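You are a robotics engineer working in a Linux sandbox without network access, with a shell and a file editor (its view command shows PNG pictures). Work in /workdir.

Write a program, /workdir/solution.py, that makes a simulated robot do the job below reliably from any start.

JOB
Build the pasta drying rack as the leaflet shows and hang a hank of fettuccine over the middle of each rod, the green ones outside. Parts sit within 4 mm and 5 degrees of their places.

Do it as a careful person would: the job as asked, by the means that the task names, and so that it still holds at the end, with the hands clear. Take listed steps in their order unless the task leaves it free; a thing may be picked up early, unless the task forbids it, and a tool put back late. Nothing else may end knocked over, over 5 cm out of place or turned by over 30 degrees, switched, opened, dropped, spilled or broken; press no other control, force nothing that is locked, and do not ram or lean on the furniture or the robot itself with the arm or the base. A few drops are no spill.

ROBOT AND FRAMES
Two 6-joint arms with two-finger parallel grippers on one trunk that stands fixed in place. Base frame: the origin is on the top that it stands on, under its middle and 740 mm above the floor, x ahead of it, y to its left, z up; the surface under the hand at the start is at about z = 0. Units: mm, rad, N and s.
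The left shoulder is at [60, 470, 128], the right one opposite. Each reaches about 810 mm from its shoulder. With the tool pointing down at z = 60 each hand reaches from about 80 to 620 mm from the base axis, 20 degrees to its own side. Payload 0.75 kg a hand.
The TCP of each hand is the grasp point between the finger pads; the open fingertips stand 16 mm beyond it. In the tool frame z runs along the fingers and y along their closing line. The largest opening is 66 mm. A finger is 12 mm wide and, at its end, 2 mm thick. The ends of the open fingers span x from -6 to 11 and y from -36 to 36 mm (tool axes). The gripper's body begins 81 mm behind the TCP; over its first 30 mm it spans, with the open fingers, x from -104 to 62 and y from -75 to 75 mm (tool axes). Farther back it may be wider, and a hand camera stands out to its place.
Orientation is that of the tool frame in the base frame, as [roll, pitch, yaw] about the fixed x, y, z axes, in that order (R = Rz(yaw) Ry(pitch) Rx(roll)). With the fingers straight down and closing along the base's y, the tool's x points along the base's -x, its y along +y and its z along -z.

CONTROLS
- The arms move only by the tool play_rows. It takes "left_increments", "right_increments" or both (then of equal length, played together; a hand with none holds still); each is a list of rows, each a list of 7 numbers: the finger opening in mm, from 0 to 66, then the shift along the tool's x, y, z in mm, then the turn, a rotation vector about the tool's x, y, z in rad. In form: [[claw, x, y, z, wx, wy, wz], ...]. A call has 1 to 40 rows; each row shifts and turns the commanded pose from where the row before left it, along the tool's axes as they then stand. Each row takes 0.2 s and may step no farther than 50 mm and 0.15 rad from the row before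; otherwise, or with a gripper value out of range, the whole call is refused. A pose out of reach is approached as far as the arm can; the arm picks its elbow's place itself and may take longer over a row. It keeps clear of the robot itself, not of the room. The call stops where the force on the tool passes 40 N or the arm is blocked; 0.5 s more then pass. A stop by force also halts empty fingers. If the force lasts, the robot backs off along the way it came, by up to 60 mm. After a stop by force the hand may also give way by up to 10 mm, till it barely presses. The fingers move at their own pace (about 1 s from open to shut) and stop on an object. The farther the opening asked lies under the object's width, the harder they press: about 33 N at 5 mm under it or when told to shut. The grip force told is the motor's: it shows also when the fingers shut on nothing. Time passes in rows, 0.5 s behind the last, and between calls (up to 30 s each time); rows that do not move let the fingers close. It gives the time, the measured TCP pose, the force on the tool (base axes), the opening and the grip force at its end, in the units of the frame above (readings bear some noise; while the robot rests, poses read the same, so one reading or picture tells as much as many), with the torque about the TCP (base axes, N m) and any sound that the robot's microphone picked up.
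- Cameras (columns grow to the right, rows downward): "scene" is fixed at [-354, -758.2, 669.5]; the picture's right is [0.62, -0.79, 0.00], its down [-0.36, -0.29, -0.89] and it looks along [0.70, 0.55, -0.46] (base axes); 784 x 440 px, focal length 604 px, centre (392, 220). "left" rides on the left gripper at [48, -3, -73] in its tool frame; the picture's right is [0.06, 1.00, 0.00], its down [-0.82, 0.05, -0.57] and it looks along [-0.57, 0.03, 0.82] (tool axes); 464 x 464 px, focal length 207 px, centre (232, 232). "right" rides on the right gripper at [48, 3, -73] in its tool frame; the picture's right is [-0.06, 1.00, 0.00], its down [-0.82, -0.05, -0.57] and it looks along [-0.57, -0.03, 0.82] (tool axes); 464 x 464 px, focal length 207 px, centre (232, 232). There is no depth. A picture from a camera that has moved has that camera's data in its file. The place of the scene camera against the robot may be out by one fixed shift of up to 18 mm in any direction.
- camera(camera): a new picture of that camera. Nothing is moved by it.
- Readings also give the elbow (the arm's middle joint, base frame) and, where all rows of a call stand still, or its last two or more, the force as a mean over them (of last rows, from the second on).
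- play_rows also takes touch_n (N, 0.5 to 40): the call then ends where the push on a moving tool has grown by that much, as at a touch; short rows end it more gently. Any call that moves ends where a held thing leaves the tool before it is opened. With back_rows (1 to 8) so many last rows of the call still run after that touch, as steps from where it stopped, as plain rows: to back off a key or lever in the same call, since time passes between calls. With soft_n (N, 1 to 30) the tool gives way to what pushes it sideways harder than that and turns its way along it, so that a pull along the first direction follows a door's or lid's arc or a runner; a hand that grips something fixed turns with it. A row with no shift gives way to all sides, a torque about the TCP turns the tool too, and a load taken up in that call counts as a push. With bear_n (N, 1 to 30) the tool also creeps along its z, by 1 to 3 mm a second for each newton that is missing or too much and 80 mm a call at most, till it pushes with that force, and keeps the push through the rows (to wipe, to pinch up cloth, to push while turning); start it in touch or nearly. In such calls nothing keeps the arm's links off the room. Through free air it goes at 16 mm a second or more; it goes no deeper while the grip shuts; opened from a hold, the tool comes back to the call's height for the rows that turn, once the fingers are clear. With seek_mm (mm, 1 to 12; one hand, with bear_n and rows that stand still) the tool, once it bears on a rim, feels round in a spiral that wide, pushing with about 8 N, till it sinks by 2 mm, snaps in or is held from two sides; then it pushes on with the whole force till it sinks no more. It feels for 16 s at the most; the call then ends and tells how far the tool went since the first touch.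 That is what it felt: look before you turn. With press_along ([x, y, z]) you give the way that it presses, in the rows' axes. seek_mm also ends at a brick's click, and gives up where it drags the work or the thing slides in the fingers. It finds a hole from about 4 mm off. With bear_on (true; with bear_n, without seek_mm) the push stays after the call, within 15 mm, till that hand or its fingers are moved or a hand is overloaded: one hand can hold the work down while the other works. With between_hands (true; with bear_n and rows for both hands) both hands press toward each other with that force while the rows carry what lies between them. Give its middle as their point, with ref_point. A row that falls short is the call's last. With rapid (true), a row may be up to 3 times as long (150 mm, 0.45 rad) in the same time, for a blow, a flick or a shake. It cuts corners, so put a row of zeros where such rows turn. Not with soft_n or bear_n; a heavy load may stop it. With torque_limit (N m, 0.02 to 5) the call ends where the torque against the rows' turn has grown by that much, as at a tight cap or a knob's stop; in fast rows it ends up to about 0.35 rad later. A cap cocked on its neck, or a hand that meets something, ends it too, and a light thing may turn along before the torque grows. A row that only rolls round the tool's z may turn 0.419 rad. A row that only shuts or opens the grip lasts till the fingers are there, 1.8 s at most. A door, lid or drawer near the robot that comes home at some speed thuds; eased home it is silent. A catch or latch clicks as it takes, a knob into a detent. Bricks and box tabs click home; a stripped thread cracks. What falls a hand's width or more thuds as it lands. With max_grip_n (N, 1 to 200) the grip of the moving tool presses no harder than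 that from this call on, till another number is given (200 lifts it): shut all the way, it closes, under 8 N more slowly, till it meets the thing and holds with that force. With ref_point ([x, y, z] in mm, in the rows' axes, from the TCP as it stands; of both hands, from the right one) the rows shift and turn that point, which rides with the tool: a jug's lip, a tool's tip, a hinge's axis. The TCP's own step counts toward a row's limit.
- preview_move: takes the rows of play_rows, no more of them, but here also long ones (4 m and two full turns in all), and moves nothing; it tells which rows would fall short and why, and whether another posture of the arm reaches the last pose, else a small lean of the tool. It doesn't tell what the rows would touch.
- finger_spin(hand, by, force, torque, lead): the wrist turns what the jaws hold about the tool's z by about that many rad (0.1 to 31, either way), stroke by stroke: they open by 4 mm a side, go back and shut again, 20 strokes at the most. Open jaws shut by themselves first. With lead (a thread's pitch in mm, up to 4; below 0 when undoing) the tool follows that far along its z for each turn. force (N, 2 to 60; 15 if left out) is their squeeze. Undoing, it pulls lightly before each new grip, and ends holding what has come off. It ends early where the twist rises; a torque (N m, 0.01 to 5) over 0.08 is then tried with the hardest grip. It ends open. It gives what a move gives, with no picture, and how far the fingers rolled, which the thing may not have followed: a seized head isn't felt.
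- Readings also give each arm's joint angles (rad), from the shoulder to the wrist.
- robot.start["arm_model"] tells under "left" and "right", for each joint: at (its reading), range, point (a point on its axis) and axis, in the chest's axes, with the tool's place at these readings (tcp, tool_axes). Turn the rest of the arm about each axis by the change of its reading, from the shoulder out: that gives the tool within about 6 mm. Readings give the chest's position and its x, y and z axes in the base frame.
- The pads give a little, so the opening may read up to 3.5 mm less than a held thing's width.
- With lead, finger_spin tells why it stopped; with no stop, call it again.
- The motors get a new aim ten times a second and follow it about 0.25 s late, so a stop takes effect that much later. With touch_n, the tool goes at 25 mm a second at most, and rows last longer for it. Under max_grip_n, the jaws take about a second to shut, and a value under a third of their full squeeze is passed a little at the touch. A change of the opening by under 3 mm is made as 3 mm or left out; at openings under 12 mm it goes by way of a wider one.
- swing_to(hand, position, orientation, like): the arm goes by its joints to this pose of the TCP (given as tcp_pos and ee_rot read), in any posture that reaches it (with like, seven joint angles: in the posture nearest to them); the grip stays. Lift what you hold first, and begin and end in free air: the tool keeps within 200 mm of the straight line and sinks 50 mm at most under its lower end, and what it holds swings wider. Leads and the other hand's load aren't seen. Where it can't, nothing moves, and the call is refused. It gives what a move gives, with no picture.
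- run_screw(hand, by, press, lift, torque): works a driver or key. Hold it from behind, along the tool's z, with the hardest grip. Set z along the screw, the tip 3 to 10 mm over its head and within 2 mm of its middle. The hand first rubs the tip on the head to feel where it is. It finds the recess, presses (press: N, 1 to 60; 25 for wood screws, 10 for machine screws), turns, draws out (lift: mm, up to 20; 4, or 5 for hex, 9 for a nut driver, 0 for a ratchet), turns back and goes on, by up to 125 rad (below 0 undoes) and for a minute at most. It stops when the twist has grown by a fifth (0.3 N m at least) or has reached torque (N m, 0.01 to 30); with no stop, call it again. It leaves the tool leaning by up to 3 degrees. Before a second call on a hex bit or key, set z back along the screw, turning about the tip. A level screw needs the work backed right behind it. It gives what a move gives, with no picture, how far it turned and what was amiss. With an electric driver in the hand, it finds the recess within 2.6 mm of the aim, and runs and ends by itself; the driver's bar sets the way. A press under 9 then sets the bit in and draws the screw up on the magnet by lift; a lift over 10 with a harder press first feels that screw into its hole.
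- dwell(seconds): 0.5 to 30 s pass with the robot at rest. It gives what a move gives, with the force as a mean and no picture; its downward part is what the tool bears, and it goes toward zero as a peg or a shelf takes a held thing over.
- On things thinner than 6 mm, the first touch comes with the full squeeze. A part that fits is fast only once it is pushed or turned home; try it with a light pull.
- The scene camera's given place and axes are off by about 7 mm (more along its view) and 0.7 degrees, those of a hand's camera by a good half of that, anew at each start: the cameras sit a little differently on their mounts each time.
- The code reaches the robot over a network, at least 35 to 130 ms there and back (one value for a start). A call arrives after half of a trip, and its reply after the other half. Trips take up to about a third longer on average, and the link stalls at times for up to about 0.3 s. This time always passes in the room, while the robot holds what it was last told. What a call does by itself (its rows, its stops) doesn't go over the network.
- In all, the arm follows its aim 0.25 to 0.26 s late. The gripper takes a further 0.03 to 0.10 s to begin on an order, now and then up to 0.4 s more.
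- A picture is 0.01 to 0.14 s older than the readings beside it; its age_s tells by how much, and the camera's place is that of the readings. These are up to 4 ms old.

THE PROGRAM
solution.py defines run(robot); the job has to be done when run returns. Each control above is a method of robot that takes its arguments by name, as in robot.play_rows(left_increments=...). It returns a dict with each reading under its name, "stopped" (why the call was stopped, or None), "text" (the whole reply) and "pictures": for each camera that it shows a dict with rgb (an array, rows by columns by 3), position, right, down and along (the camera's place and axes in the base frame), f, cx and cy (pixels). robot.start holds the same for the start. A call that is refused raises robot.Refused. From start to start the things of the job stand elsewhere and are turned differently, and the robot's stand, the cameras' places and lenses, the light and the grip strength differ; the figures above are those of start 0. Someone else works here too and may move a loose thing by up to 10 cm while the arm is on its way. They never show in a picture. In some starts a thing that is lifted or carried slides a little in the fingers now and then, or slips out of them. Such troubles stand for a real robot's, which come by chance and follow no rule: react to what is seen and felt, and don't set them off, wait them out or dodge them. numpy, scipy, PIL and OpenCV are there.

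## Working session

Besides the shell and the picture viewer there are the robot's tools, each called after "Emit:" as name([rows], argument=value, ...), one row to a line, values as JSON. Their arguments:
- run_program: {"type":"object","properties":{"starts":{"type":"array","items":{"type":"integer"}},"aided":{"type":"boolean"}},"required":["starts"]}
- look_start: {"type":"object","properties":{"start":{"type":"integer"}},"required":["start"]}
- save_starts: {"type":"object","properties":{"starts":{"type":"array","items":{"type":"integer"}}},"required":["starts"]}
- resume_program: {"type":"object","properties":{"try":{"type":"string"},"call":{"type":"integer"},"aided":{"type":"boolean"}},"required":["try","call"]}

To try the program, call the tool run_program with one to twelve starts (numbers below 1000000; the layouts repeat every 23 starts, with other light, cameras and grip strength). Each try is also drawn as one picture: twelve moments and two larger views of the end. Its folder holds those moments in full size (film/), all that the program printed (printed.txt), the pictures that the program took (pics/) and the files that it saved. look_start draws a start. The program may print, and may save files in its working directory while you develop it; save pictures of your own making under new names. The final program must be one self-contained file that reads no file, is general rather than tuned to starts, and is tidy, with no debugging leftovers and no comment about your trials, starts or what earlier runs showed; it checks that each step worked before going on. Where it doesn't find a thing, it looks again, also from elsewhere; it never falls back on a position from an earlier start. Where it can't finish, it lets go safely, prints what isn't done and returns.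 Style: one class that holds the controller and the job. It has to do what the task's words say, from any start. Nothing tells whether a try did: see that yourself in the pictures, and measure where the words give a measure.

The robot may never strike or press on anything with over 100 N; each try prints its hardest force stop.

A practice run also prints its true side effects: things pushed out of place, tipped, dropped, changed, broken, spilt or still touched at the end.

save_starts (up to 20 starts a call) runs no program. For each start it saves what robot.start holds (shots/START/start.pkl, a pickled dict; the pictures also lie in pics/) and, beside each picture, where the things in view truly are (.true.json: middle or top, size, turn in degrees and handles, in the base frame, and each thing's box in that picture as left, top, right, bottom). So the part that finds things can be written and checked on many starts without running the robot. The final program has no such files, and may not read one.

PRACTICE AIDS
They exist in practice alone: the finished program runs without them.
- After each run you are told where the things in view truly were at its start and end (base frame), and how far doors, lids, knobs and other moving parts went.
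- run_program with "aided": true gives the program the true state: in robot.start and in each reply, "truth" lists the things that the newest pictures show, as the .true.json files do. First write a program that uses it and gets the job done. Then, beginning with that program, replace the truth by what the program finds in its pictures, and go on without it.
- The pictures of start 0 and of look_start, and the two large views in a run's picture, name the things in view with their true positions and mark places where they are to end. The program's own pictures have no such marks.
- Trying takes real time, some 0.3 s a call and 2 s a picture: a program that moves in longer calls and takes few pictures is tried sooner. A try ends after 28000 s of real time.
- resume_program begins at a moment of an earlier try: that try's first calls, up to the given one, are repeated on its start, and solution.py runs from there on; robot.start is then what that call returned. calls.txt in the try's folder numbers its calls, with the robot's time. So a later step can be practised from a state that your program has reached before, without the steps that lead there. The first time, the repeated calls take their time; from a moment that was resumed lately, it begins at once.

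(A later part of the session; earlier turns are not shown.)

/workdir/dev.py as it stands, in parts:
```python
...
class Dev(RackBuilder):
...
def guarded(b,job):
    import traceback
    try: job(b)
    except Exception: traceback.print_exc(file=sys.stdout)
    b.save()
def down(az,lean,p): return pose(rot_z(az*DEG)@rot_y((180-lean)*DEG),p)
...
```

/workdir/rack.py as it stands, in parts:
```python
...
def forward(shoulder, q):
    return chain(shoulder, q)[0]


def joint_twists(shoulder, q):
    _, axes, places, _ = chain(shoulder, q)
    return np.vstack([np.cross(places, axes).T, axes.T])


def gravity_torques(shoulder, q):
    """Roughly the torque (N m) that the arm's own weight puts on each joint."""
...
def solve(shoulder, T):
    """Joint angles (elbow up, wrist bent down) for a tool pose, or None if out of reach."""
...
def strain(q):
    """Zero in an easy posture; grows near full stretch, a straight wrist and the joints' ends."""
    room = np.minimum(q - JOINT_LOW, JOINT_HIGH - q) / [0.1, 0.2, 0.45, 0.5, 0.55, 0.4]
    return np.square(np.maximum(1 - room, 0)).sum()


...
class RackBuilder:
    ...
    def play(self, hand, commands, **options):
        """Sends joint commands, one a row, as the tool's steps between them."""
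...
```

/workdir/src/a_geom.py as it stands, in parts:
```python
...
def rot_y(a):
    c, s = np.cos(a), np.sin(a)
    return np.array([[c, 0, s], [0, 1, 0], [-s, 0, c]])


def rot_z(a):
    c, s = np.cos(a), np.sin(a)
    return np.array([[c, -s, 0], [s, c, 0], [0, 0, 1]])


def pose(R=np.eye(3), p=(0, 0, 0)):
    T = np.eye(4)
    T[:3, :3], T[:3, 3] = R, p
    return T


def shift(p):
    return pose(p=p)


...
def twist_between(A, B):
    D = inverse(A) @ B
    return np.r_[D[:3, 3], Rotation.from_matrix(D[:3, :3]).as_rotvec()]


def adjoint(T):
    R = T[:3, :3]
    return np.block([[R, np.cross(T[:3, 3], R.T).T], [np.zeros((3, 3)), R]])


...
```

View /workdir/start0/pics/000_scene.png

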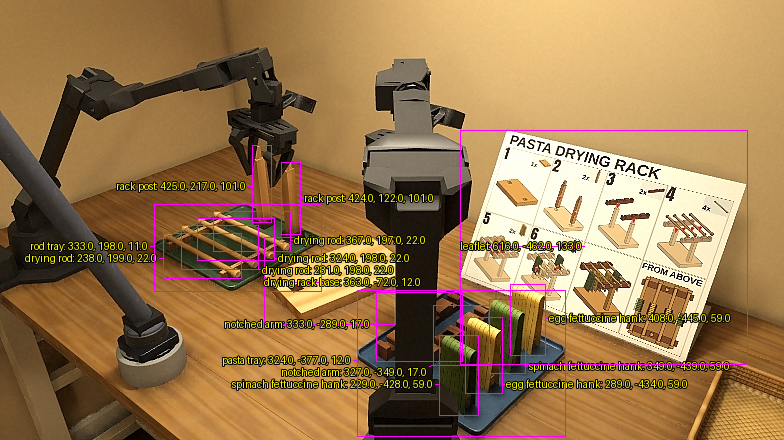

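```bash
cd /workdir && cat solution.py; ls runs; ls runs/016_start0 runs/012_start0; tail -30 runs/012_start0/calls.txt; cat mont.py; cat shots/0/pics/000_scene.true.json | head -60
```

```text
import sys;sys.path.insert(0,'/workdir')
from dev import *
def run(robot): guarded(Dev.resume(robot,'012_start0',19),job)
def job(b):
    np.set_printoptions(precision=1);b.verbose=2
    H,O=b.hands;post=H.load
    b.travel(H,solve(H.shoulder,shift((330,0,230))@pose(b.where(post)[:3,:3])@inverse(post.pose)));b.look(H);print(b.where(post)[:3,3],b.truth(['post']))
    for tip,lean,az,d in ((-97,60,70,(0,0,-45)),(-97,65,45,(25,0,-45)),(97,45,60,(0,0,-45))):
        p=apply(b.where(post),tip*Z);T=down(az,lean,p)@shift(d);q=solve(O.shoulder,T)
        if q is None: print('none');continue
        b.travel(O,q);b.look(O);print(b.where(post)[:3,3],b.truth(['post']))
002_start1
004_start0
005_start0
006_start0
007_start0
008_start0
009_start0
010_start0
011_start0
012_start0
013_start0
014_start0
015_start0
016_start0
runs/012_start0:
calls.txt
dev.pkl
film
film.png
ov
pics
printed.txt
solution.py

runs/016_start0:
calls.txt
dev.pkl
film
film.png
ov
pics
printed.txt
solution.py
71 117.0 s play_rows
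72 117.8 s play_rows
73 117.9 s camera
74 119.7 s play_rows
75 121.9 s play_rows
76 122.0 s camera
77 127.6 s play_rows
78 127.7 s camera
79 130.6 s play_rows
80 130.7 s camera
81 131.9 s play_rows
82 132.0 s camera
83 132.2 s camera
84 133.2 s play_rows
85 134.0 s play_rows
86 135.0 s play_rows
87 135.1 s camera
88 135.4 s camera
89 137.4 s play_rows
90 137.5 s camera
91 139.4 s play_rows
92 139.5 s camera
93 141.5 s play_rows
94 141.6 s camera
95 143.6 s play_rows
96 143.7 s camera
97 145.2 s play_rows
98 147.4 s play_rows
99 147.5 s camera
100 147.8 s camera
import sys,glob
from PIL import Image,ImageDraw
def mont(ims,cols,size,out,labels=None):
    rows=(len(ims)+cols-1)//cols
    M=Image.new('RGB',(cols*size[0],rows*size[1]))
    for i,im in enumerate(ims):
        if not isinstance(im,Image.Image): im=Image.open(im) if isinstance(im,str) else Image.fromarray(im)
        im=im.convert('RGB').resize(size,Image.LANCZOS)
        ImageDraw.Draw(im).text((3,3),str(labels[i] if labels else i),fill=(0,255,255))
        M.paste(im,((i%cols)*size[0],(i//cols)*size[1]))
    M.save(out)
{"time_s": 0.0, "things": [{"name": "drying rack base", "centre": [363.0, -72.0, 12.0], "size": [250.0, 150.0, 24.0], "yaw": 164.0, "tilt": 0, "foot_top_z": [0.0, 24.0], "box": [264, 237, 395, 324]}, {"name": "rack post", "centre": [425.0, 217.0, 101.0], "size": [22.0, 22.0, 194.0], "yaw": -91.0, "tilt": 0, "foot_top_z": [4.0, 198.0], "box": [252, 145, 271, 222]}, {"name": "notched arm", "centre": [333.0, -289.0, 17.0], "size": [24.0, 196.0, 26.0], "yaw": -95.0, "tilt": 0, "foot_top_z": [4.0, 30.0], "box": [376, 292, 462, 361]}, {"name": "rack post", "centre": [424.0, 122.0, 101.0], "size": [22.0, 22.0, 194.0], "yaw": -91.0, "tilt": 0, "foot_top_z": [4.0, 198.0], "box": [281, 162, 300, 234]}, {"name":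 "notched arm", "centre": [327.0, -349.0, 17.0], "size": [24.0, 196.0, 26.0], "yaw": -95.0, "tilt": 0, "foot_top_z": [4.0, 30.0], "box": [433, 305, 489, 365]}, {"name": "drying rod", "centre": [238.0, 199.0, 22.0], "size": [242.0, 18.0, 18.0], "yaw": -91.0, "tilt": 0, "foot_top_z": [13.0, 31.0], "box": [163, 233, 241, 278]}, {"name": "spinach fettuccine hank", "centre": [229.0, -428.0, 59.0], "size": [50.0, 30.0, 110.0], "yaw": -95.0, "tilt": 0, "foot_top_z": [4.0, 114.0], "box": [439, 335, 478, 415]}, {"name": "drying rod", "centre": [281.0, 198.0, 22.0], "size": [242.0, 18.0, 18.0], "yaw": -91.0, "tilt": 0, "foot_top_z": [13.0, 31.0], "box": [181, 225, 258, 269]}, {"name": "egg fettuccine hank", "centre": [289.0, -434.0, 59.0], "size": [50.0, 30.0, 110.0], "yaw": -95.0, "tilt": 0, "foot_top_z": [4.0, 114.0], "box": [465, 317, 502, 393]}, {"name": "drying rod", "centre": [324.0, 198.0, 22.0], "size": [242.0, 18.0, 18.0], "yaw": -91.0, "tilt": 0, "foot_top_z": [13.0, 31.0], "box": [197, 218, 274, 260]}, {"name": "egg fettuccine hank", "centre": [408.0, -445.0, 59.0], "size": [50.0, 30.0, 110.0], "yaw": -95.0, "tilt": 0, "foot_top_z": [4.0, 114.0], "box": [510, 284, 545, 355]}, {"name": "drying rod", "centre": [367.0, 197.0, 22.0], "size": [242.0, 18.0, 18.0], "yaw": -91.0, "tilt": 0, "foot_top_z": [13.0, 31.0], "box": [213, 211, 290, 251]}, {"name": "spinach fettuccine hank", "centre": [349.0, -439.0, 59.0], "size": [50.0, 30.0, 110.0], "yaw": -95.0, "tilt": 0, "foot_top_z": [4.0, 114.0], "box": [489, 299, 525, 373]}, {"name": "pasta tray", "centre": [324.0, -377.0, 12.0], "size": [250.0, 250.0, 24.0], "yaw": -95.0, "tilt": 0, "foot_top_z": [0.0, 24.0], "box": [357, 290, 565, 436]}, {"name": "rod tray", "centre": [333.0, 198.0, 11.0], "size": [270.0, 250.0, 22.0], "yaw":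 -91.0, "tilt": 0, "foot_top_z": [0.0, 22.0], "box": [154, 204, 321, 291]}, {"name": "leaflet", "centre": [616.0, -462.0, 133.0], "size": [420.0, 193.0, 265.0], "yaw": -89.0, "tilt": 0, "foot_top_z": [0.0, 265.0], "box": [460, 130, 747, 364]}]}
```

```bash
cd /workdir && cat > mv.py <<'E'
import glob,pickle,sys
from dev import *
np.set_printoptions(precision=1,linewidth=220)
seen=set();M=[]
for f in sorted(glob.glob('runs/*/dev.pkl')):
    try: log,sn=pickle.load(open(f,'rb'))
    except Exception as e: print(f,e);continue
    for n,name,k,r in log:
        if 'move' in r:
            m=r['move'];key=m['c1'].tobytes()
            if key in seen: continue
            seen.add(key);M.append((f[5:8],n,m,k,r))
print(len(M))
for run,n,m,k,r in M:
    if run!='012':continue
    print(run,n,m['hand'][0],(m['load'] or '-')[:2],'dq',(1000*(m['q1']-m['q0'])).round().astype(int),'lag',(1000*(m['c1']-m['q1'])),'miss',1000*(m['q1']-m['aim']))
E
python3 mv.py
```

```text
51
012 3 l - dq [ 128 -463  638   28 -250  411] lag [ -2.1 -12.8   9.2   3.9  -5.7  -0.9] miss [ 4.  -2.7 -8.3 -1.6  2.6  2.6]
012 5 r - dq [  82  -10    9    5  -28 -321] lag [  3.2 -12.    8.9   2.5  -4.2  -1.6] miss [-1.2 -1.8 -7.8 -0.5  1.5 -0.6]
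012 7 r - dq [ 128   52  130   59 -339 -758] lag [ 0.7  2.6  9.1  4.8 -4.6 -1.8] miss [ 1.5  6.1 -7.5 -2.3  0.7 -0.2]
012 9 l - dq [ 115 -234  339  -74 -269  994] lag [-0.7 -7.9  1.6  3.1 -0.6  2.4] miss [-0.9 -7.8 -2.8 -4.3 -2.3 -2.4]
012 11 l - dq [  740   382   278 -1121  -194  1758] lag [ -5.1  10.2  -7.6  13.8  -5.4 -12.7] miss [  4.5  -3.6   5.9 -16.3   2.6  11.2]
012 13 l - dq [-63  23   1 -38 -52  25] lag [ -3.7   3.3   2.8   9.1 -16.3  -5.3] miss [-5.6  4.1 -9.7  0.5 11.2 -1.2]
012 15 l - dq [-54  31   5 -49 -64  26] lag [ -4.1   3.1   0.3   9.  -12.8  -7.3] miss [-0.6 -1.7  1.7 -2.7 -1.   6.9]
012 18 l po dq [   0  -85  -30   54   39 -123] lag [ -2.7 -17.9 -15.5  14.3  -1.  -12.7] miss [-0.2 -5.   9.1 -5.5  0.  13.5]
012 21 l po dq [ -961   639 -1086  2239  -238 -3416] lag [-0.5 -3.8 -1.5  2.   1.9  5.6] miss [-2.   8.   3.8 -2.5  1.7  0.1]
012 23 r - dq [ -576   592  -151  1104   -78 -1662] lag [-0.6  4.2  9.7  2.1 -4.1 -3.8] miss [ 0.9  3.9 -9.9  0.1  0.5  4.2]
012 25 l po dq [ 7 -1  2  2  0 -2] lag [ -0.4   6.6  -8.9   9.3   4.4 -12.4] miss [ 4.2 -9.9  3.4 -8.7 -2.7 17.6]
012 28 l po dq [ -6  16  -5  11   1 -19] lag [ -2.1   4.5  -0.3  12.2  -8.6 -13.4] miss [-1.9  3.3 -7.4 -2.6  6.3  2.9]
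012 29 l po dq [  1   1   1   3 -12 -10] lag [  2.6  -2.4   8.7  14.7  -6.  -11.7] miss [-0.8  1.9 -9.  -2.6 -2.4 -1.4]
012 30 l po dq [ 2  0  7  5 -1  0] lag [  1.7  -6.6  12.   13.6  -2.8 -13.3] miss [ 0.9  0.7 -3.5  1.  -1.7  1.7]
012 35 l - dq [ -65 -135  190   40   41  -91] lag [ -1.8 -23.    8.2   4.8  -0.2  -4. ] miss [-1.1 10.3 -7.3  0.4  6.7  1.2]
012 38 l - dq [  707  -554   412 -1707   256  2795] lag [ -8.5   8.6  -8.7  19.2   1.1 -15.5] miss [  9.8   0.2   8.3 -19.4   3.3  15.2]
012 40 l - dq [-42  32  11  10 -73  -8] lag [-10.6  12.2  -3.   25.   -2.1 -18.5] miss [-2.4 -2.7 -5.1 -4.9 -2.3  1.2]
012 42 l - dq [-22  42  25  -9 -66  13] lag [-12.4  14.1 -10.7  23.4   4.  -23.4] miss [ 1.1 -1.6  7.2 -4.2 -7.7  8.7]
012 45 l po dq [ -2 -33 -79  29 105 -61] lag [ -6.4  -9.9 -25.7  18.    9.8 -17.8] miss [-2.6 -3.1 12.5  0.8 -2.7  1.6]
012 47 l po dq [-447  134 -223   58  -17 -216] lag [-2.6 17.3 -2.6 -2.5 -0.4 -5.7] miss [-3.  -8.6 -0.9  5.7 -1.8  1.8]
012 49 r - dq [ 278 -168  276   13   13 -157] lag [-4.  15.7  5.9  2.   7.5 -3. ] miss [ 6.  -8.6 -4.6  0.7 -4.2 -2.1]
012 51 l po dq [ -2  19  17 -10 -30  19] lag [-6.6 17.2 -5.1  3.6  0.8 -9.3] miss [ 3.1 -1.2 -1.  -4.1 -1.5  2.9]
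012 54 l po dq [ -6   9   0   3 -10  -1] lag [ -6.6  13.4  -0.1  11.7  -2.8 -14.8] miss [-0.9  5.  -7.3 -3.6  2.   2.6]
012 55 l po dq [  1   0  15   6 -10  -4] lag [ -2.4  -6.2  -2.6   8.1  -0.2 -10.4] miss [-0.7  3.8  2.1  3.9 -3.1 -4.3]
012 56 l po dq [-1 -3  1  1  0  2] lag [ -0.4 -14.9  -3.5  -0.7   0.6  -3.6] miss [-1.8  0.6  0.8  5.9 -0.7 -4.2]
012 61 l - dq [ 42 -66  -1  16 107   0] lag [ -7.9 -48.8  -3.8 -16.9  -4.7 -13.8] miss [-1.3 24.1  0.9  8.9  5.2  4.3]
012 64 r - dq [  164  -163     8 -1543   236  4718] lag [ 3.7 19.8  5.7 -2.5 -3.9  3.1] miss [ -7.1 -13.5  -6.1   0.2   5.4   1.1]
012 66 r - dq [-15  20  66 -15 -84   6] lag [-5.  15.3 11.1  1.1 -8.3 -2.9] miss [ 3.7  0.  -7.6 -2.6  3.7  3.1]
012 68 r - dq [-26  24  61 -16 -86   7] lag [-8.4 12.3 11.9 -0.1 -6.4 -1.3] miss [ 3.   1.4 -4.4  1.  -1.4 -2.3]
012 69 r - dq [ 0  0  1 -1 -1  0] lag [-11.3   5.5  14.9  -0.1  -2.4   0.8] miss [ 2.9  1.1 -3.2  0.  -2.5 -2.1]
012 70 r - dq [-14  -3   3   2   4  -1] lag [ 0.1  2.8 14.5 -2.5 -0.9  4.2] miss [-11.6  -1.6   0.3   2.5   1.   -3.5]
012 71 r - dq [ 9  0  4 -7  0  7] lag [ 7.1 10.4  9.4  1.9 -3.1  0.3] miss [-3.2 -1.5  4.3 -4.2  1.2  3.5]
012 72 r - dq [ 2  0  1  0  0 -2] lag [ 8.3 15.6 -1.3  8.8 -5.1 -3.3] miss [-1.4 -1.8  5.  -4.1  0.9  1.1]
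012 75 r ba dq [  6 -87 -40  19 113 -53] lag [ 0.2 -6.7 -5.2  0.2  2.8 -0.5] miss [ 6.1 -6.1  3.3  8.1 -1.9 -4.3]
012 77 r ba dq [  242   373 -1185  -123   178 -1347] lag [-4.9  7.7 11.1  4.8 -8.7  2.2] miss [  3.8   1.  -20.3  -4.3  14.4  -8.7]
012 79 l - dq [-336  -49   77 1222  -16 -752] lag [-186.7   65.6   19.1  618.8   15.1 -390. ] miss [ 180.8  -55.8  -20.7 -615.2  -16.7  387. ]
012 81 r ba dq [ -1  -4  56  -1 -38  32] lag [ -4.7 -27.   19.6  -1.3 -11.4   7.4] miss [-0.7  9.6 -6.2  4.3  0.1 -0.1]
012 84 r ba dq [-1 -5  7 -7 -3  6] lag [ -2.9 -33.7  33.2   1.2 -20.3   6.7] miss [ -0.8   8.3 -15.2  -2.7   8.9  -0.5]
012 85 r ba dq [  0 -18  40   0 -23   7] lag [ -0.7 -24.4  15.3   4.9 -11.8   3.7] miss [-1.  -8.6 15.4 -2.6 -6.6  3.3]
012 86 r ba dq [ 2  0  2  3 -1  4] lag [-1.4  8.  -3.5  6.2 -4.2 -2.6] miss [ 0.8 -8.2 12.4  0.1 -4.1  5.4]
012 89 r ba dq [ -1   9  -5   0 -10   0] lag [ -6.4   2.2  24.    3.3 -15.2   3.3] miss [  0.7   6.1 -22.    1.4   8.   -5.8]
012 91 r ba dq [ -1  -4  49  -1 -30   8] lag [ -2.7 -29.4  23.6  -1.  -14.   11.4] miss [-1.5  8.  -2.6  1.8  1.1 -7.8]
012 93 r ba dq [  2 -16  49  -7 -34  27] lag [ -0.4 -26.1  17.5   0.8 -13.4   5.6] miss [ 0.7 -2.4  3.5 -2.9  1.6  4.4]
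012 95 r ba dq [  0  -3  34  -2 -36  12] lag [ -2.8 -24.6  18.6   2.4 -10.2   5.1] miss [ 0.4 -1.  -2.5 -2.  -1.7 -0.2]
012 98 r - dq [ 49 -19 -99  -2 137 -15] lag [  1.9 -21.9  -4.7   0.1   3.1  -6.8] miss [-0.7  1.9  7.3  0.3  0.9  4. ]
```

```bash
cd /workdir && cat > solution.py <<'E'
import sys;sys.path.insert(0,'/workdir')
from dev import *
def run(robot): guarded(Dev(robot),job)
def job(b):
    rng=np.random.default_rng(1);out=[]
    def raw(h,c,rows):
        c0=h.command.copy();q0=h.reading.copy()
        b.play(h,list(np.linspace(c0,c,rows+1)[1:]));out.append((h.name,c0,q0,c.copy(),h.reading.copy(),rows))
    for h in b.hands:
        s=np.sign(h.shoulder[1])
        raw(h,h.command,2)
        for k in range(7):
            while True:
                T=down(rng.uniform(-70,30)*s+rng.uniform(-60,60),rng.uniform(0,50),[rng.uniform(250,450),s*rng.uniform(100,350) if k%2 else s*rng.uniform(60,150),rng.uniform(300,380)]);q=solve(h.shoulder,T)
                if q is not None and strain(q)<.5: break
            n=int(np.abs(q-h.command).max()/.04)+3
            raw(h,q,min(n,40))
            for a in (.04,.04,.015,.015,.008,.008):
                raw(h,h.command+a*rng.choice([-1,1],6),2)
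            raw(h,h.command,5)
        raw(h,np.array([-0.25*s,-0.55,1.75,0,1.5,0]),40)
    pickle.dump(out,open('moves.pkl','wb'))
E
```

```text
(no output)
```

Emit:
run_program(starts=[0])

```text
start 0: the program ran to its end; ended at 194 s after 116 calls; force stops 0; side effects: none; picture: runs/017_start0/film.png
truly, at the start (base frame, mm): drying rack base middle [363.0, -72.0, 12.0], turned 164.0 degrees; rack post middle [425.0, 217.0, 101.0], turned -91.0 degrees; notched arm middle [333.0, -289.0, 17.0], turned -95.0 degrees; rack post middle [424.0, 122.0, 101.0], turned -91.0 degrees; notched arm middle [327.0, -349.0, 17.0], turned -95.0 degrees; drying rod middle [238.0, 199.0, 22.0], turned -91.0 degrees; spinach fettuccine hank middle [229.0, -428.0, 59.0], turned -95.0 degrees; drying rod middle [281.0, 198.0, 22.0], turned -91.0 degrees; egg fettuccine hank middle [289.0, -434.0, 59.0], turned -95.0 degrees; drying rod middle [324.0, 198.0, 22.0], turned -91.0 degrees; egg fettuccine hank middle [408.0, -445.0, 59.0], turned -95.0 degrees; drying rod middle [367.0, 197.0, 22.0], turned -91.0 degrees; spinach fettuccine hank middle [349.0, -439.0, 59.0], turned -95.0 degrees; pasta tray middle [324.0, -377.0, 12.0], turned -95.0 degrees; rod tray middle [333.0, 198.0, 11.0], turned -91.0 degrees; leaflet middle [616.0, -462.0, 133.0], turned -89.0 degrees
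truly, at the end (base frame, mm): drying rack base middle [363.0, -72.0, 12.0], turned 164.0 degrees; rack post middle [425.0, 217.0, 101.0], turned -91.0 degrees; notched arm middle [333.0, -289.0, 17.0], turned -95.0 degrees; rack post middle [424.0, 122.0, 101.0], turned -91.0 degrees; notched arm middle [327.0, -349.0, 17.0], turned -95.0 degrees; drying rod middle [238.0, 199.0, 22.0], turned -91.0 degrees; spinach fettuccine hank middle [229.0, -428.0, 59.0], turned -95.0 degrees; drying rod middle [281.0, 198.0, 22.0], turned -91.0 degrees; egg fettuccine hank middle [289.0, -434.0, 59.0], turned -95.0 degrees; drying rod middle [324.0, 198.0, 22.0], turned -91.0 degrees; egg fettuccine hank middle [408.0, -445.0, 59.0], turned -95.0 degrees; drying rod middle [367.0, 197.0, 22.0], turned -91.0 degrees; spinach fettuccine hank middle [349.0, -439.0, 59.0], turned -95.0 degrees; pasta tray middle [324.0, -377.0, 12.0], turned -95.0 degrees; leaflet middle [616.0, -462.0, 133.0], turned -89.0 degrees; rod tray middle [333.0, 198.0, 11.0], turned -91.0 degrees
```

```bash
cd /workdir && cat > mv2.py <<'E'
from dev import *
np.set_printoptions(precision=1,linewidth=220)
O=pickle.load(open('runs/017_start0/moves.pkl','rb'))
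for name,c0,q0,c1,q1,rows in O[:34]:
    print(name[0],rows,'dc',(1000*(c1-c0)).round().astype(int),'dq',(1000*(q1-q0)),'lag',1000*(c1-q1))
E
python3 mv2.py
```

```text
l 2 dc [0 0 0 0 0 0] dq [ 0.4  0.5 -0.9 -0.9  3.   0.1] lag [-0.4 -0.5  0.9  0.9 -3.  -0.1]
l 40 dc [ 256 -586  476 -317 -481 1590] dq [ 255.9 -574.2  471.7 -314.3 -477.7 1587.3] lag [ -0.6 -12.1   4.8  -1.4  -6.5   3.1]
l 2 dc [ 40  40 -40  40 -40  40] dq [ 48.3  11.8 -12.3  22.  -47.5  51.9] lag [ -8.9  16.1 -22.9  16.6   0.9  -8.8]
l 2 dc [ 40 -40  40 -40 -40  40] dq [ 35.6 -13.4  13.7 -26.3 -29.2  28.3] lag [ -4.5 -10.5   3.4   2.9  -9.9   2.9]
l 2 dc [-15  15 -15 -15 -15  15] dq [-12.4  -1.1   1.3 -13.6 -24.9  19.7] lag [ -7.1   5.6 -12.9   1.5   0.   -1.8]
l 2 dc [-15  15 -15  15  15  15] dq [-13.3   7.1 -10.9   5.3   7.7  14.3] lag [ -8.8  13.4 -17.   11.2   7.3  -1.1]
l 2 dc [-8 -8  8  8  8 -8] dq [-8.7  0.6 -1.8  9.2 10.5  1.1] lag [ -8.2   4.9  -7.2  10.    4.9 -10.2]
l 2 dc [-8 -8 -8  8  8  8] dq [-4.2  1.  -1.7  4.4  9.   5. ] lag [-11.9  -4.2 -13.5  13.6   3.9  -7.2]
l 5 dc [0 0 0 0 0 0] dq [-1.5 -0.7 -0.1  2.1 -0.6 -1.2] lag [-10.4  -3.4 -13.4  11.6   4.5  -6.1]
l 18 dc [ 113 -328  447  304 -196 -613] dq [ 113.6 -325.8  431.7  301.2 -188.1 -611.9] lag [-11.5  -5.4   1.7  14.7  -3.2  -7.2]
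l 2 dc [-40 -40  40  40 -40  40] dq [-37.9 -45.9  45.3  39.1 -43.8  36.2] lag [-13.6   0.5  -3.6  15.6   0.5  -3.4]
l 2 dc [ 40  40  40 -40  40  40] dq [ 31.   23.4  41.1 -35.6  31.8  45.9] lag [-4.6 17.1 -4.7 11.2  8.7 -9.3]
l 2 dc [-15 -15 -15 -15 -15  15] dq [ -5.6   1.1  -1.  -18.8  -5.9  13.3] lag [-14.    1.  -18.7  14.9  -0.4  -7.6]
l 2 dc [ 15  15  15  15 -15 -15] dq [  9.8   1.1   0.4  10.4 -14.3  -7.2] lag [ -8.9  14.9  -4.1  19.5  -1.1 -15.4]
l 2 dc [ 8 -8  8 -8  8  8] dq [ 7.1  0.7  4.5 -3.8  2.   4.7] lag [ -8.    6.2  -0.6  15.3   4.9 -12.1]
l 2 dc [-8  8 -8  8  8 -8] dq [-5.1  0.7  1.9  4.6  7.2 -5.6] lag [-10.9  13.5 -10.5  18.7   5.7 -14.6]
l 5 dc [0 0 0 0 0 0] dq [-0.1  1.1 -1.4  0.3  2.3 -0.1] lag [-10.8  12.4  -9.1  18.4   3.4 -14.4]
l 21 dc [-183  625 -753  217  127 -403] dq [-189.1  626.8 -751.3  224.5  129.  -412.2] lag [ -4.6  10.9 -11.2  10.8   1.   -5.2]
l 2 dc [-40  40  40 -40  40  40] dq [-45.5  46.   12.3 -28.5  45.2  31.5] lag [ 0.9  4.9 16.5 -0.7 -4.2  3.3]
l 2 dc [ 40 -40 -40  40 -40  40] dq [ 46.5  -9.3 -28.4  27.7 -30.1  48.8] lag [ -5.6 -25.8   4.9  11.6 -14.1  -5.5]
l 2 dc [ 15  15 -15  15 -15  15] dq [ 10.8  -2.5  -3.9  21.6 -24.1   9.6] lag [-1.4 -8.3 -6.2  4.9 -5.1 -0.1]
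l 2 dc [-15 -15  15  15  15 -15] dq [-9.4 -4.5  5.5  5.4  4.  -9.1] lag [ -7.  -18.8   3.3  14.5   5.9  -6.1]
l 2 dc [ 8  8 -8 -8  8  8] dq [ 3.6 -3.3  7.9 -4.3  5.4  5.1] lag [ -2.6  -7.4 -12.6  10.8   8.5  -3.2]
l 2 dc [-8 -8 -8 -8  8 -8] dq [-3.5 -0.2 -8.8 -4.6 11.8 -5.1] lag [ -7.1 -15.2 -11.9   7.4   4.7  -6.1]
l 5 dc [0 0 0 0 0 0] dq [-1.5 -0.6 -0.6  0.7 -0.6 -0.5] lag [ -5.6 -14.6 -11.3   6.7   5.4  -5.5]
l 15 dc [-205 -451  481 -104  318 -127] dq [-206.5 -461.1  464.6  -96.7  322.5 -129.8] lag [-4.1 -4.7  5.3 -0.9  0.4 -3.2]
l 2 dc [ 40 -40 -40  40  40 -40] dq [ 36.7 -39.8 -23.   32.4  37.8 -39.9] lag [ -0.7  -4.9 -11.7   6.7   2.5  -3.3]
l 2 dc [-40  40  40  40 -40 -40] dq [-37.6  21.9  29.8  39.8 -37.5 -36.2] lag [-3.1 13.2 -1.4  6.9  0.  -7. ]
l 2 dc [ 15  15 -15  15 -15  15] dq [ 10.2  17.5  -6.4  16.5 -13.5   7.1] lag [  1.7  10.6 -10.1   5.4  -1.4   0.9]
l 2 dc [-15 -15  15  15  15 -15] dq [ -8.2  -2.5   9.3  14.5   1.  -12.4] lag [-5.2 -1.9 -4.4  5.9 12.6 -1.8]
l 2 dc [ 8  8 -8 -8 -8 -8] dq [ 0.8 -1.  -1.8 -2.8  4.1 -6.7] lag [  2.    7.1 -10.6   0.6   0.5  -3.1]
l 2 dc [-8 -8  8 -8  8  8] dq [-4.6  0.6 -1.1 -5.  -0.7 -2. ] lag [-1.4 -1.5 -1.5 -2.4  9.2  7. ]
l 5 dc [0 0 0 0 0 0] dq [ 0.7 -0.2  0.3 -1.8  1.   2.6] lag [-2.1 -1.3 -1.8 -0.6  8.2  4.3]
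l 12 dc [ 155  308 -382 -178   70  320] dq [ 152.   295.6 -375.3 -181.3   78.4  323.5] lag [ 0.7 11.1 -8.9  3.2 -0.1  0.5]
```

```bash
cd /workdir && cat > mv2.py <<'E'
from dev import *
np.set_printoptions(precision=1,linewidth=220)
O=pickle.load(open('runs/017_start0/moves.pkl','rb'))
def cart(sh,a,b):
    A,B=forward(sh,a),forward(sh,b);R=rot_z(a[0]).T
    return np.r_[R@(B[:3,3]-A[:3,3]),1000*R@A[:3,:3]@twist_between(A,B)[3:]]
for name,c0,q0,c1,q1,rows in O[:34]+O[58:75]:
    sh=np.array([60,470*(1 if name=='left' else -1),128.])
    print(name[0],rows,'dc',cart(sh,c0,c1).round().astype(int),'dq',cart(sh,q0,q1).round().astype(int),'lag',cart(sh,q1,c1), q1 if rows>5 else '')
E
python3 mv2.py
```

```text
l 2 dc [0 0 0 0 0 0] dq [ 0  0  0 -1  3  0] lag [ 0.4 -0.  -0.   0.9 -2.7  0. ] 
l 40 dc [  -59    52   152   273  -660 -1312] dq [  -56    53   147   261  -653 -1310] lag [ -2.2  -0.4   4.3  -0.4 -14.5  -1.7] [-0.8 -0.   1.2 -0.3  1.4  0.5]
l 2 dc [ 21  26   0  56 -49  34] dq [ 14  27   3  45 -60  28] lag [ 4.8 -1.   0.7 10.6 -3.6  3.6] 
l 2 dc [ -4  11   9 -17 -50   6] dq [  2  12   5 -11 -36  13] lag [ -1.5  -1.3   4.4   3.3 -17.4  -2.8] 
l 2 dc [  6  -9   2  -7 -19 -27] dq [  3  -8   4  -4 -29 -24] lag [ 1.5 -3.   2.6  0.3 -6.8 -5.3] 
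l 2 dc [  2  -4  -4  25   9 -25] dq [  0  -5   0  14  -1 -24] lag [ 2.7 -2.2 -0.9 10.7  3.7 -6.2] 
l 2 dc [-4 -2 -1  4 10 -1] dq [-2 -2 -1 10  8 -9] lag [ 0.5 -2.  -0.5  3.9  5.3  1.7] 
l 2 dc [ -3  -2   5  13 -11 -13] dq [-1 -1 -1  8  6 -9] lag [ -1.6  -3.    6.    8.8 -11.9  -2.6] 
l 5 dc [0 0 0 0 0 0] dq [ 0  0  0  1 -1  0] lag [ -1.4  -2.7   5.7   7.6 -10.9  -2.9] 
l 18 dc [ -76  100  -30 -121    6  697] dq [ -76  100  -26 -117    8  697] lag [-0.9 -1.7  1.7  9.4 -6.9 -2.3] [-0.7 -0.3  1.6 -0.   1.1  0. ]
l 2 dc [ -6  -8   4  65 -40 -60] dq [ -8  -7   4  62 -45 -55] lag [ 0.3 -2.4  1.4 12.7 -2.7 -7.1] 
l 2 dc [ -1   8 -37 -15 121   2] dq [ -3   5 -30  -6  97 -11] lag [ 2.5  0.3 -5.5  5.3 21.1  4.8] 
l 2 dc [  1  -8  14  -6 -45 -30] dq [  1  -5   1 -10  -6 -20] lag [  2.   -2.6   7.5   9.6 -18.1  -5.1] 
l 2 dc [  4   8 -10   5  15  30] dq [  2   6   1   6 -13  18] lag [ 3.6  0.1 -3.7  9.4  9.7  6.7] 
l 2 dc [-4  2 -1 -3  8  0] dq [-1  2 -2 -1  7  3] lag [ 0.5 -0.3 -2.7  7.5 10.6  4.2] 
l 2 dc [ 1 -2 -1  3  8  0] dq [-1 -1 -2  1 10  0] lag [ 2.9 -0.8 -1.3  9.3  8.7  3.9] 
l 5 dc [0 0 0 0 0 0] dq [0 0 0 0 2 0] lag [ 2.9 -0.8 -1.2  9.1  6.7  3.9] 
l 21 dc [173 -60  10 -48 -39 197] dq [173 -62  10 -47 -29 198] lag [ 2.9 -0.5 -1.1  7.  -0.4  2.8] [-0.9  0.3  1.   0.2  1.2 -0.3]
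l 2 dc [ -1 -29 -44 -15 127 -75] dq [  2 -30 -36  -9 109 -70] lag [-0.   0.3 -8.8  1.2 17.9 -2.7] 
l 2 dc [   0   29   44   66 -110   11] dq [  3  30  21  57 -57   9] lag [ -3.2  -1.1  14.4   8.5 -35.8  -0.8] 
l 2 dc [  5  11   0  25 -11   5] dq [  3  10   7  28 -28   5] lag [ -0.6   0.    8.    5.  -19.4  -0.9] 
l 2 dc [-6 -5  1  4 11  4] dq [-2 -4  0 -1  3  0] lag [ -4.9  -1.1   8.9   9.7 -11.1   3.3] 
l 2 dc [ 1  3 -2 -3 10  1] dq [-2  1 -2 -1 11  0] lag [ -2.1   0.7   8.7   7.8 -12.5   5. ] 
l 2 dc [ -2  -6   6 -13 -10  -3] dq [-1 -3  2 -8  1  2] lag [ -3.   -2.5  12.9   3.  -23.8   0.8] 
l 5 dc [0 0 0 0 0 0] dq [ 0 -1  1  0 -2 -1] lag [ -3.1  -1.8  12.2   2.6 -21.8   1.8] 
l 15 dc [-191  -91  -10 -143  335  -69] dq [-193  -91    2 -137  313  -64] lag [-1.5 -1.6 -0.2 -1.8  0.5 -1.3] [-1.1 -0.2  1.4  0.1  1.5 -0.4]
l 2 dc [-15  22  26  23 -46  96] dq [-15  19  21  16 -31  90] lag [ -0.8   1.1   5.8   5.  -14.6   5.1] 
l 2 dc [ 14  -6 -24  28  33   3] dq [ 10  -6 -14  28   8   3] lag [ 2.9  0.2 -3.9  4.4 10.3  5.4] 
l 2 dc [  7   8   1  20 -11   2] dq [ 6  7 -2 19  0  6] lag [ 3.3  1.6 -0.   5.5 -0.7  2.1] 
l 2 dc [-7 -2  0  9 11  7] dq [-1  0 -2 10  5  8] lag [-2.2 -0.7  1.7  4.2  5.5  1. ] 
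l 2 dc [  4   1   0 -10 -10  11] dq [-1  0  1 -5  0  7] lag [ 2.3  0.9  1.1 -0.4 -3.7  5.2] 
l 2 dc [ -4  -4  -1  -6  10 -16] dq [ 1 -3  0 -5 -2 -4] lag [-1.8 -0.9  0.4 -0.7  7.6 -6.5] 
l 5 dc [0 0 0 0 0 0] dq [ 0  0  0 -1  2 -2] lag [-1.5 -0.9  0.6  0.2  5.8 -4.5] 
l 12 dc [  80   33    0  -71   33 -195] dq [  76   31    2  -73   36 -201] lag [ 3.   1.  -1.8  3.1  2.1  1.4] [-0.9  0.1  1.1  0.   1.6 -0.1]
r 2 dc [0 0 0 0 0 0] dq [0 0 0 0 0 0] lag [ 0.3  0.  -0.  -0.8  0.6 -2. ] 
r 13 dc [  94  105   97 -211 -459  409] dq [  91  105   95 -215 -449  408] lag [  2.7  -0.9   1.8   1.9 -10.5   1.2] [ 1.   0.   1.2 -0.3  1.5  0.6]
r 2 dc [ 18 -10  -2  50 -50 -53] dq [ 18 -10  -1  45 -50 -47] lag [  2.3  -0.5   1.5   6.  -10.5  -5. ] 
r 2 dc [-15 -10  27  22 -33   2] dq [ -9 -10  18  22 -16  -1] lag [ -4.1  -0.2  10.7   6.8 -27.2  -2.4] 
r 2 dc [ -1   9   2  20 -17  11] dq [ -1   9   8  19 -32  10] lag [ -3.8  -0.    5.    7.3 -13.1  -1.7] 
r 2 dc [ 2  9 -3 22 12  6] dq [-2  9  1 24  3  1] lag [ 0.6  0.3  1.1  5.4 -4.1  2.6] 
r 2 dc [-1  2  2 -4 -9 -1] dq [ 1  2  0  1 -2 -3] lag [ -1.   -0.    2.5  -0.2 -10.9   4.3] 
r 2 dc [  3  -5  -5  -4   7 -17] dq [ 1 -2  0 -7 -9 -3] lag [ 0.3 -2.9 -2.9  2.6  4.4 -9.5] 
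r 5 dc [0 0 0 0 0 0] dq [0 0 0 0 3 1] lag [  0.3  -2.8  -2.5   2.7   1.7 -10.5] 
r 24 dc [ -1 -73 -58 -16 407 626] dq [ -1 -75 -61 -11 413 615] lag [ 0.2 -0.6 -0.1 -0.6 -3.9  1.1] [ 0.7  0.3  0.9  0.   1.8 -0.2]
r 2 dc [-13 -25  29 -43 -40 -16] dq [ -8 -26  18 -42 -16 -15] lag [ -4.7   0.3  10.4  -0.6 -27.7  -0. ] 
r 2 dc [  3  10  -7 -30  38 -19] dq [ -3   9   5 -33   8 -17] lag [ 0.8  1.3 -1.4  2.2  2.3 -1.6] 
r 2 dc [  7  -4  -2  15 -16 -23] dq [  6  -3  -2  13  -4 -19] lag [ 1.3  0.7 -1.2  4.1 -9.1 -5.6] 
r 2 dc [ 1 10 -3 12 15 36] dq [ 2  8 -3 12  8 24] lag [ 0.2  2.2 -1.3  3.4 -1.7  7. ] 
r 2 dc [-1 -5  1 -8 -8 -3] dq [ 2 -2 -2 -3 -2  9] lag [-2.2 -0.8  1.9 -2.2 -7.9 -5.2] 
r 2 dc [ 1  2 -1 -8  8 12] dq [-1  0  0 -8  3  4] lag [-1.   1.2  0.5 -2.2 -2.8  2.8] 
r 5 dc [0 0 0 0 0 0] dq [0 0 0 0 0 0] lag [-1.   1.2  0.4 -2.2 -2.8  2.8] 
```

```bash
cd /workdir && cat > mv3.py <<'E'
from dev import *
from scipy.optimize import least_squares
np.set_printoptions(precision=1,linewidth=220)
O=pickle.load(open('runs/017_start0/moves.pkl','rb'))
for name in('left','right'):
    sh=np.array([60,470*(1 if name=='left' else -1),128.]);D=[o for o in O if o[0]==name]
    T0=forward(sh,D[0][2])
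    def true(c,d):
        return c+np.linalg.solve(joint_twists(sh,c),adjoint(T0)@d)
    def res(x):
        d=x[:6]*[1,1,1,1e-3,1e-3,1e-3];f=x[6:12]*1e-3;s=x[12:18]*1e-3;g=x[18:24]*1e-3;a=x[24:30];f2=x[30:36]*1e-3;out=[]
        for _,c0,q0,c1,q1,rows in D:
            tau=gravity_torques(sh,q1);c=true(c1,d)+s+g*tau;F=np.abs(f+f2*np.abs(tau));p=np.clip(q0,c-F,c+F)
            if rows==2: p=p-a*(p-q0)
            out.append(1000*(q1-p))
        return np.r_[np.ravel(out),x[12:24]*.3,x[30:36]*.3]
    r=least_squares(res,np.r_[np.zeros(6),2,12,5,2,3,2,np.zeros(24)],loss='soft_l1',f_scale=2);x=r.x
    print(name,'D',x[:6],'\nf',x[6:12],'s',x[12:18],'g',x[18:24],'a',100*x[24:30],'f2',x[30:36]);R=res(x)[:len(D)*6].reshape(-1,6);print('rms',R.std(0))
    print(twist_between(T0,pose(rot_y(np.pi),T0[:3,3]))*1000)
    if name=='left':
        for o,e in list(zip(D,R))[:26]: print(o[5],(1000*(o[3]-o[1])).round().astype(int),e)
E
python3 mv3.py
```

```text
left D [  0.3   0.4 -10.3  19.7  -9.5   0.1] 
f [ 2.9  4.4 -4.9  2.9  5.   3.4] s [-0.   0.7 -1.6  0.1 -0.4  0.7] g [ 0.   2.6  3.1  8.6 -0.3 -0. ] a [-3.2 -2.   0.3  2.6 -2.9 -1.1] f2 [ 0.   1.5  3.3 -0.8 -0.3  0. ]
rms [1.9 1.9 3.6 2.5 3.1 2.9]
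[ 0.   0.   0.  13.6 -7.  -3.6]
2 [0 0 0 0 0 0] [ 0.4  0.5 -0.9 -0.9  3.   0.1]
40 [ 256 -586  476 -317 -481 1590] [-2.3  1.7 -2.9  5.2  2.1 -3.8]
2 [ 40  40 -40  40 -40  40] [ 4.1 -3.   8.7 -5.3 -4.3  7.4]
2 [ 40 -40  40 -40 -40  40] [-1.1 -0.2 -1.7  2.8  6.2 -5.1]
2 [-15  15 -15 -15 -15  15] [-2.4 -1.1  1.3  4.  -4.1  0.1]
2 [-15  15 -15  15  15  15] [-0.2 -0.2  2.6 -0.2 -2.5 -0.2]
2 [-8 -8  8  8  8 -8] [-0.9  0.6 -1.8  0.8  0.   2.3]
2 [-8 -8 -8  8  8  8] [ 2.8  1.  -0.9 -2.9  1.2  5. ]
5 [0 0 0 0 0 0] [ 1.1 -0.7 -0.1 -1.  -0.6 -1.2]
18 [ 113 -328  447  304 -196 -613] [ 3.7  2.  -2.1  3.7  1.6 -5.9]
2 [-40 -40  40  40 -40  40] [ 1.8 -1.6  3.2  3.3 -0.4 -3.1]
2 [ 40  40  40 -40  40  40] [-3.2 -2.3  4.7 -0.4 -1.5  2.7]
2 [-15 -15 -15 -15 -15  15] [ 1.6  1.1  0.7 -3.6 -1.1  1.3]
2 [ 15  15  15  15 -15 -15] [ 1.8  0.3  0.4 -1.4 -0.2  2.5]
2 [ 8 -8  8 -8  8  8] [ 0.8  0.7  0.4 -3.1  2.   4.7]
2 [-8  8 -8  8  8 -8] [-1.5  0.7  1.9 -0.9  2.3  1.7]
5 [0 0 0 0 0 0] [-0.1  1.1 -1.4 -0.8  2.3  1.4]
21 [-183  625 -753  217  127 -403] [-1.5 -0.5  0.2  0.   3.3 -0.9]
2 [-40  40  40 -40  40  40] [ -4.8   4.5 -10.    3.6   7.   -2.6]
2 [ 40 -40 -40  40 -40  40] [  3.9   5.7 -15.9  -0.    9.8   5.8]
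2 [ 15  15 -15  15 -15  15] [ 0.5 -2.5 -3.9  6.8  0.2  0.7]
2 [-15 -15  15  15  15 -15] [ 1.2 -1.5  2.7 -3.3 -1.7  0.1]
2 [ 8  8 -8 -8  8  8] [ 2.1 -3.3  7.9 -4.3 -4.5  3.9]
2 [-8 -8 -8 -8  8 -8] [ 1.1 -0.2  0.9 -2.1 -0.7  0.1]
5 [0 0 0 0 0 0] [-0.6 -0.6  0.4  0.7 -1.  -0.5]
15 [-205 -451  481 -104  318 -127] [ 0.5 -0.6 -4.2 -0.1  6.9 -1.1]
right D [  1.4  -3.5  -9.7  -6.3 -15.5   3.1] 
f [  2.5   3.8 -28.4   2.6   4.7   2.9] s [  0.    9.2  -9.3   5.6 -15.3  -0.4] g [ 0.   1.9  7.7  4.9 -3.5 -0. ] a [-1.5  1.5 -2.5 -3.7 -5.   3.4] f2 [-0.   1.1  9.4  7.1 -2.1  0. ]
rms [2.1 2.4 4.3 2.5 4.3 4.1]
[  0.    0.    0.   -7.6 -11.    3.6]
```

```bash
cd /workdir && cat > solution.py <<'E'
import sys;sys.path.insert(0,'/workdir')
from dev import *
def run(robot): guarded(Dev(robot),job)
def job(b):
    out=[];h=b.hands[0]
    T0=forward(h.shoulder,h.reading);h.command=solve(h.shoulder,pose(rot_y(np.pi),T0[:3,3]+10*Z))
    def raw(tag,Ts):
        c0=h.command.copy();q0=h.reading.copy()
        b.play(h,[solve(h.shoulder,T) for T in Ts]);out.append((tag,c0,q0,h.command.copy(),h.reading.copy(),len(Ts)))
    T=down(-60,50,[330,-20,150]);q=solve(h.shoulder,T);print(q);R=rot_z(q[0])
    raw('go',[forward(h.shoulder,c) for c in np.linspace(h.command,q,20)[1:]])
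    for ax,amp,st in((0,6,1.5),(1,6,1.5),(2,18,3)):
        for v in np.r_[np.arange(st,amp+.1,st),np.arange(amp-st,-amp-.1,-st),np.arange(-amp+st,.1,st)]:
            raw('ramp%d'%ax,[shift(R[:,ax]*v)@T])
    for k,d in enumerate([(0,0)]*4+[(1,0)]*2+[(1,1)]*2+[(0,0)]*2):
        U=shift(R@np.r_[d,0])@T
        raw('peck',[shift(R@np.array([0,s,z]))@U for s,z in ((0,15),(3,30),(3,30),(2,20),(1,10),(0,5),(0,0))])
    for k in range(4): raw('rest',[T])
    pickle.dump(out,open('moves.pkl','wb'))
E
cat > mv2.py <<'E'
from dev import *
np.set_printoptions(precision=1,linewidth=220,formatter={'float':lambda v:'%5.1f'%v})
O=pickle.load(open(f'runs/{sys.argv[1]}/moves.pkl','rb'))
def cart(sh,a,b):
    A,B=forward(sh,a),forward(sh,b);R=rot_z(a[0]).T
    return np.r_[R@(B[:3,3]-A[:3,3]),1000*R@A[:3,:3]@twist_between(A,B)[3:]]
ref=O[0][3];sh=np.array([60,470,128.])
for name,c0,q0,c1,q1,rows in O:
    print(name[-1],cart(sh,ref,c1)[:3],cart(sh,ref,q1),'c',1000*(c1-ref),'q',1000*(q1-ref))
E
```

```text
(no output)
```

Emit:
run_program(starts=[0])

```text
start 0: the program ran to its end; ended at 0 s after 0 calls; force stops 0; side effects: none; picture: runs/018_start0/film.png
truly, at the start (base frame, mm): drying rack base middle [363.0, -72.0, 12.0], turned 164.0 degrees; rack post middle [425.0, 217.0, 101.0], turned -91.0 degrees; notched arm middle [333.0, -289.0, 17.0], turned -95.0 degrees; rack post middle [424.0, 122.0, 101.0], turned -91.0 degrees; notched arm middle [327.0, -349.0, 17.0], turned -95.0 degrees; drying rod middle [238.0, 199.0, 22.0], turned -91.0 degrees; spinach fettuccine hank middle [229.0, -428.0, 59.0], turned -95.0 degrees; drying rod middle [281.0, 198.0, 22.0], turned -91.0 degrees; egg fettuccine hank middle [289.0, -434.0, 59.0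], turned -95.0 degrees; drying rod middle [324.0, 198.0, 22.0], turned -91.0 degrees; egg fettuccine hank middle [408.0, -445.0, 59.0], turned -95.0 degrees; drying rod middle [367.0, 197.0, 22.0], turned -91.0 degrees; spinach fettuccine hank middle [349.0, -439.0, 59.0], turned -95.0 degrees; pasta tray middle [324.0, -377.0, 12.0], turned -95.0 degrees; rod tray middle [333.0, 198.0, 11.0], turned -91.0 degrees; leaflet middle [616.0, -462.0, 133.0], turned -89.0 degrees
truly, at the end (base frame, mm): drying rack base middle [363.0, -72.0, 12.0], turned 164.0 degrees; rack post middle [425.0, 217.0, 101.0], turned -91.0 degrees; notched arm middle [333.0, -289.0, 17.0], turned -95.0 degrees; rack post middle [424.0, 122.0, 101.0], turned -91.0 degrees; notched arm middle [327.0, -349.0, 17.0], turned -95.0 degrees; drying rod middle [238.0, 199.0, 22.0], turned -91.0 degrees; spinach fettuccine hank middle [229.0, -428.0, 59.0], turned -95.0 degrees; drying rod middle [281.0, 198.0, 22.0], turned -91.0 degrees; egg fettuccine hank middle [289.0, -434.0, 59.0], turned -95.0 degrees; drying rod middle [324.0, 198.0, 22.0], turned -91.0 degrees; egg fettuccine hank middle [408.0, -445.0, 59.0], turned -95.0 degrees; drying rod middle [367.0, 197.0, 22.0], turned -91.0 degrees; spinach fettuccine hank middle [349.0, -439.0, 59.0], turned -95.0 degrees; pasta tray middle [324.0, -377.0, 12.0], turned -95.0 degrees; rod tray middle [333.0, 198.0, 11.0], turned -91.0 degrees; leaflet middle [616.0, -462.0, 133.0], turned -89.0 degrees
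None
Traceback (most recent call last):
  File "/workdir/dev.py", line 59, in guarded
    try: job(b)
         ~~~^^^
  File "solution.py", line 10, in job
    T=down(-60,50,[330,-20,150]);q=solve(h.shoulder,T);print(q);R=rot_z(q[0])
                                                                        ~^^^
TypeError: 'NoneType' object is not subscriptable
```

```bash
cd /workdir; python3 mv2.py 018_start0
```

```text
Traceback (most recent call last):
  File "/workdir/mv2.py", line 3, in <module>
    O=pickle.load(open(f'runs/{sys.argv[1]}/moves.pkl','rb'))
                  ~~~~^^^^^^^^^^^^^^^^^^^^^^^^^^^^^^^^^^^^^^
FileNotFoundError: [Errno 2] No such file or directory: 'runs/018_start0/moves.pkl'
```

```bash
cd /workdir && python3 -c "
from dev import *
for az in (-60,-30,60,120,150):
  for p in ([330,20,150],[330,40,150]): print(az,p,solve(np.array([60,470,128.]),down(az,50,p)))
"; sed -i 's/down(-60,50,\[330,-20,150\])/down(-60,40,[330,60,150])/' solution.py; python3 -c "
from dev import *
print(solve(np.array([60,470,128.]),down(-60,40,[330,60,150])))"
```

```text
-60 [330, 20, 150] None
-60 [330, 40, 150] None
-30 [330, 20, 150] [-1.22  0.23  1.78  0.98  0.63 -1.37]
-30 [330, 40, 150] [-1.2   0.18  1.86  1.    0.61 -1.39]
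60 [330, 20, 150] None
60 [330, 40, 150] None
120 [330, 20, 150] None
120 [330, 40, 150] None
150 [330, 20, 150] None
150 [330, 40, 150] None
[-0.97  0.09  1.88 -0.11  0.47  0.16]
```

Emit:
run_program(starts=[0], aided=true)

```text
start 0: the program ran to its end; ended at 73 s after 71 calls; force stops 0; side effects: none; picture: runs/019_start0/film.png
truly, at the start (base frame, mm): drying rack base middle [363.0, -72.0, 12.0], turned 164.0 degrees; rack post middle [425.0, 217.0, 101.0], turned -91.0 degrees; notched arm middle [333.0, -289.0, 17.0], turned -95.0 degrees; rack post middle [424.0, 122.0, 101.0], turned -91.0 degrees; notched arm middle [327.0, -349.0, 17.0], turned -95.0 degrees; drying rod middle [238.0, 199.0, 22.0], turned -91.0 degrees; spinach fettuccine hank middle [229.0, -428.0, 59.0], turned -95.0 degrees; drying rod middle [281.0, 198.0, 22.0], turned -91.0 degrees; egg fettuccine hank middle [289.0, -434.0, 59.0], turned -95.0 degrees; drying rod middle [324.0, 198.0, 22.0], turned -91.0 degrees; egg fettuccine hank middle [408.0, -445.0, 59.0], turned -95.0 degrees; drying rod middle [367.0, 197.0, 22.0], turned -91.0 degrees; spinach fettuccine hank middle [349.0, -439.0, 59.0], turned -95.0 degrees; pasta tray middle [324.0, -377.0, 12.0], turned -95.0 degrees; rod tray middle [333.0, 198.0, 11.0], turned -91.0 degrees; leaflet middle [616.0, -462.0, 133.0], turned -89.0 degrees
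truly, at the end (base frame, mm): drying rack base middle [363.0, -72.0, 12.0], turned 164.0 degrees; rack post middle [425.0, 217.0, 101.0], turned -91.0 degrees; notched arm middle [333.0, -289.0, 17.0], turned -95.0 degrees; rack post middle [424.0, 122.0, 101.0], turned -91.0 degrees; notched arm middle [327.0, -349.0, 17.0], turned -95.0 degrees; drying rod middle [238.0, 199.0, 22.0], turned -91.0 degrees; spinach fettuccine hank middle [229.0, -428.0, 59.0], turned -95.0 degrees; drying rod middle [281.0, 198.0, 22.0], turned -91.0 degrees; egg fettuccine hank middle [289.0, -434.0, 59.0], turned -95.0 degrees; drying rod middle [324.0, 198.0, 22.0], turned -91.0 degrees; egg fettuccine hank middle [408.0, -445.0, 59.0], turned -95.0 degrees; drying rod middle [367.0, 197.0, 22.0], turned -91.0 degrees; spinach fettuccine hank middle [349.0, -439.0, 59.0], turned -95.0 degrees; rod tray middle [333.0, 198.0, 11.0], turned -91.0 degrees; pasta tray middle [324.0, -377.0, 12.0], turned -95.0 degrees; leaflet middle [616.0, -462.0, 133.0], turned -89.0 degrees
[-0.97  0.09  1.88 -0.11  0.47  0.16]
```

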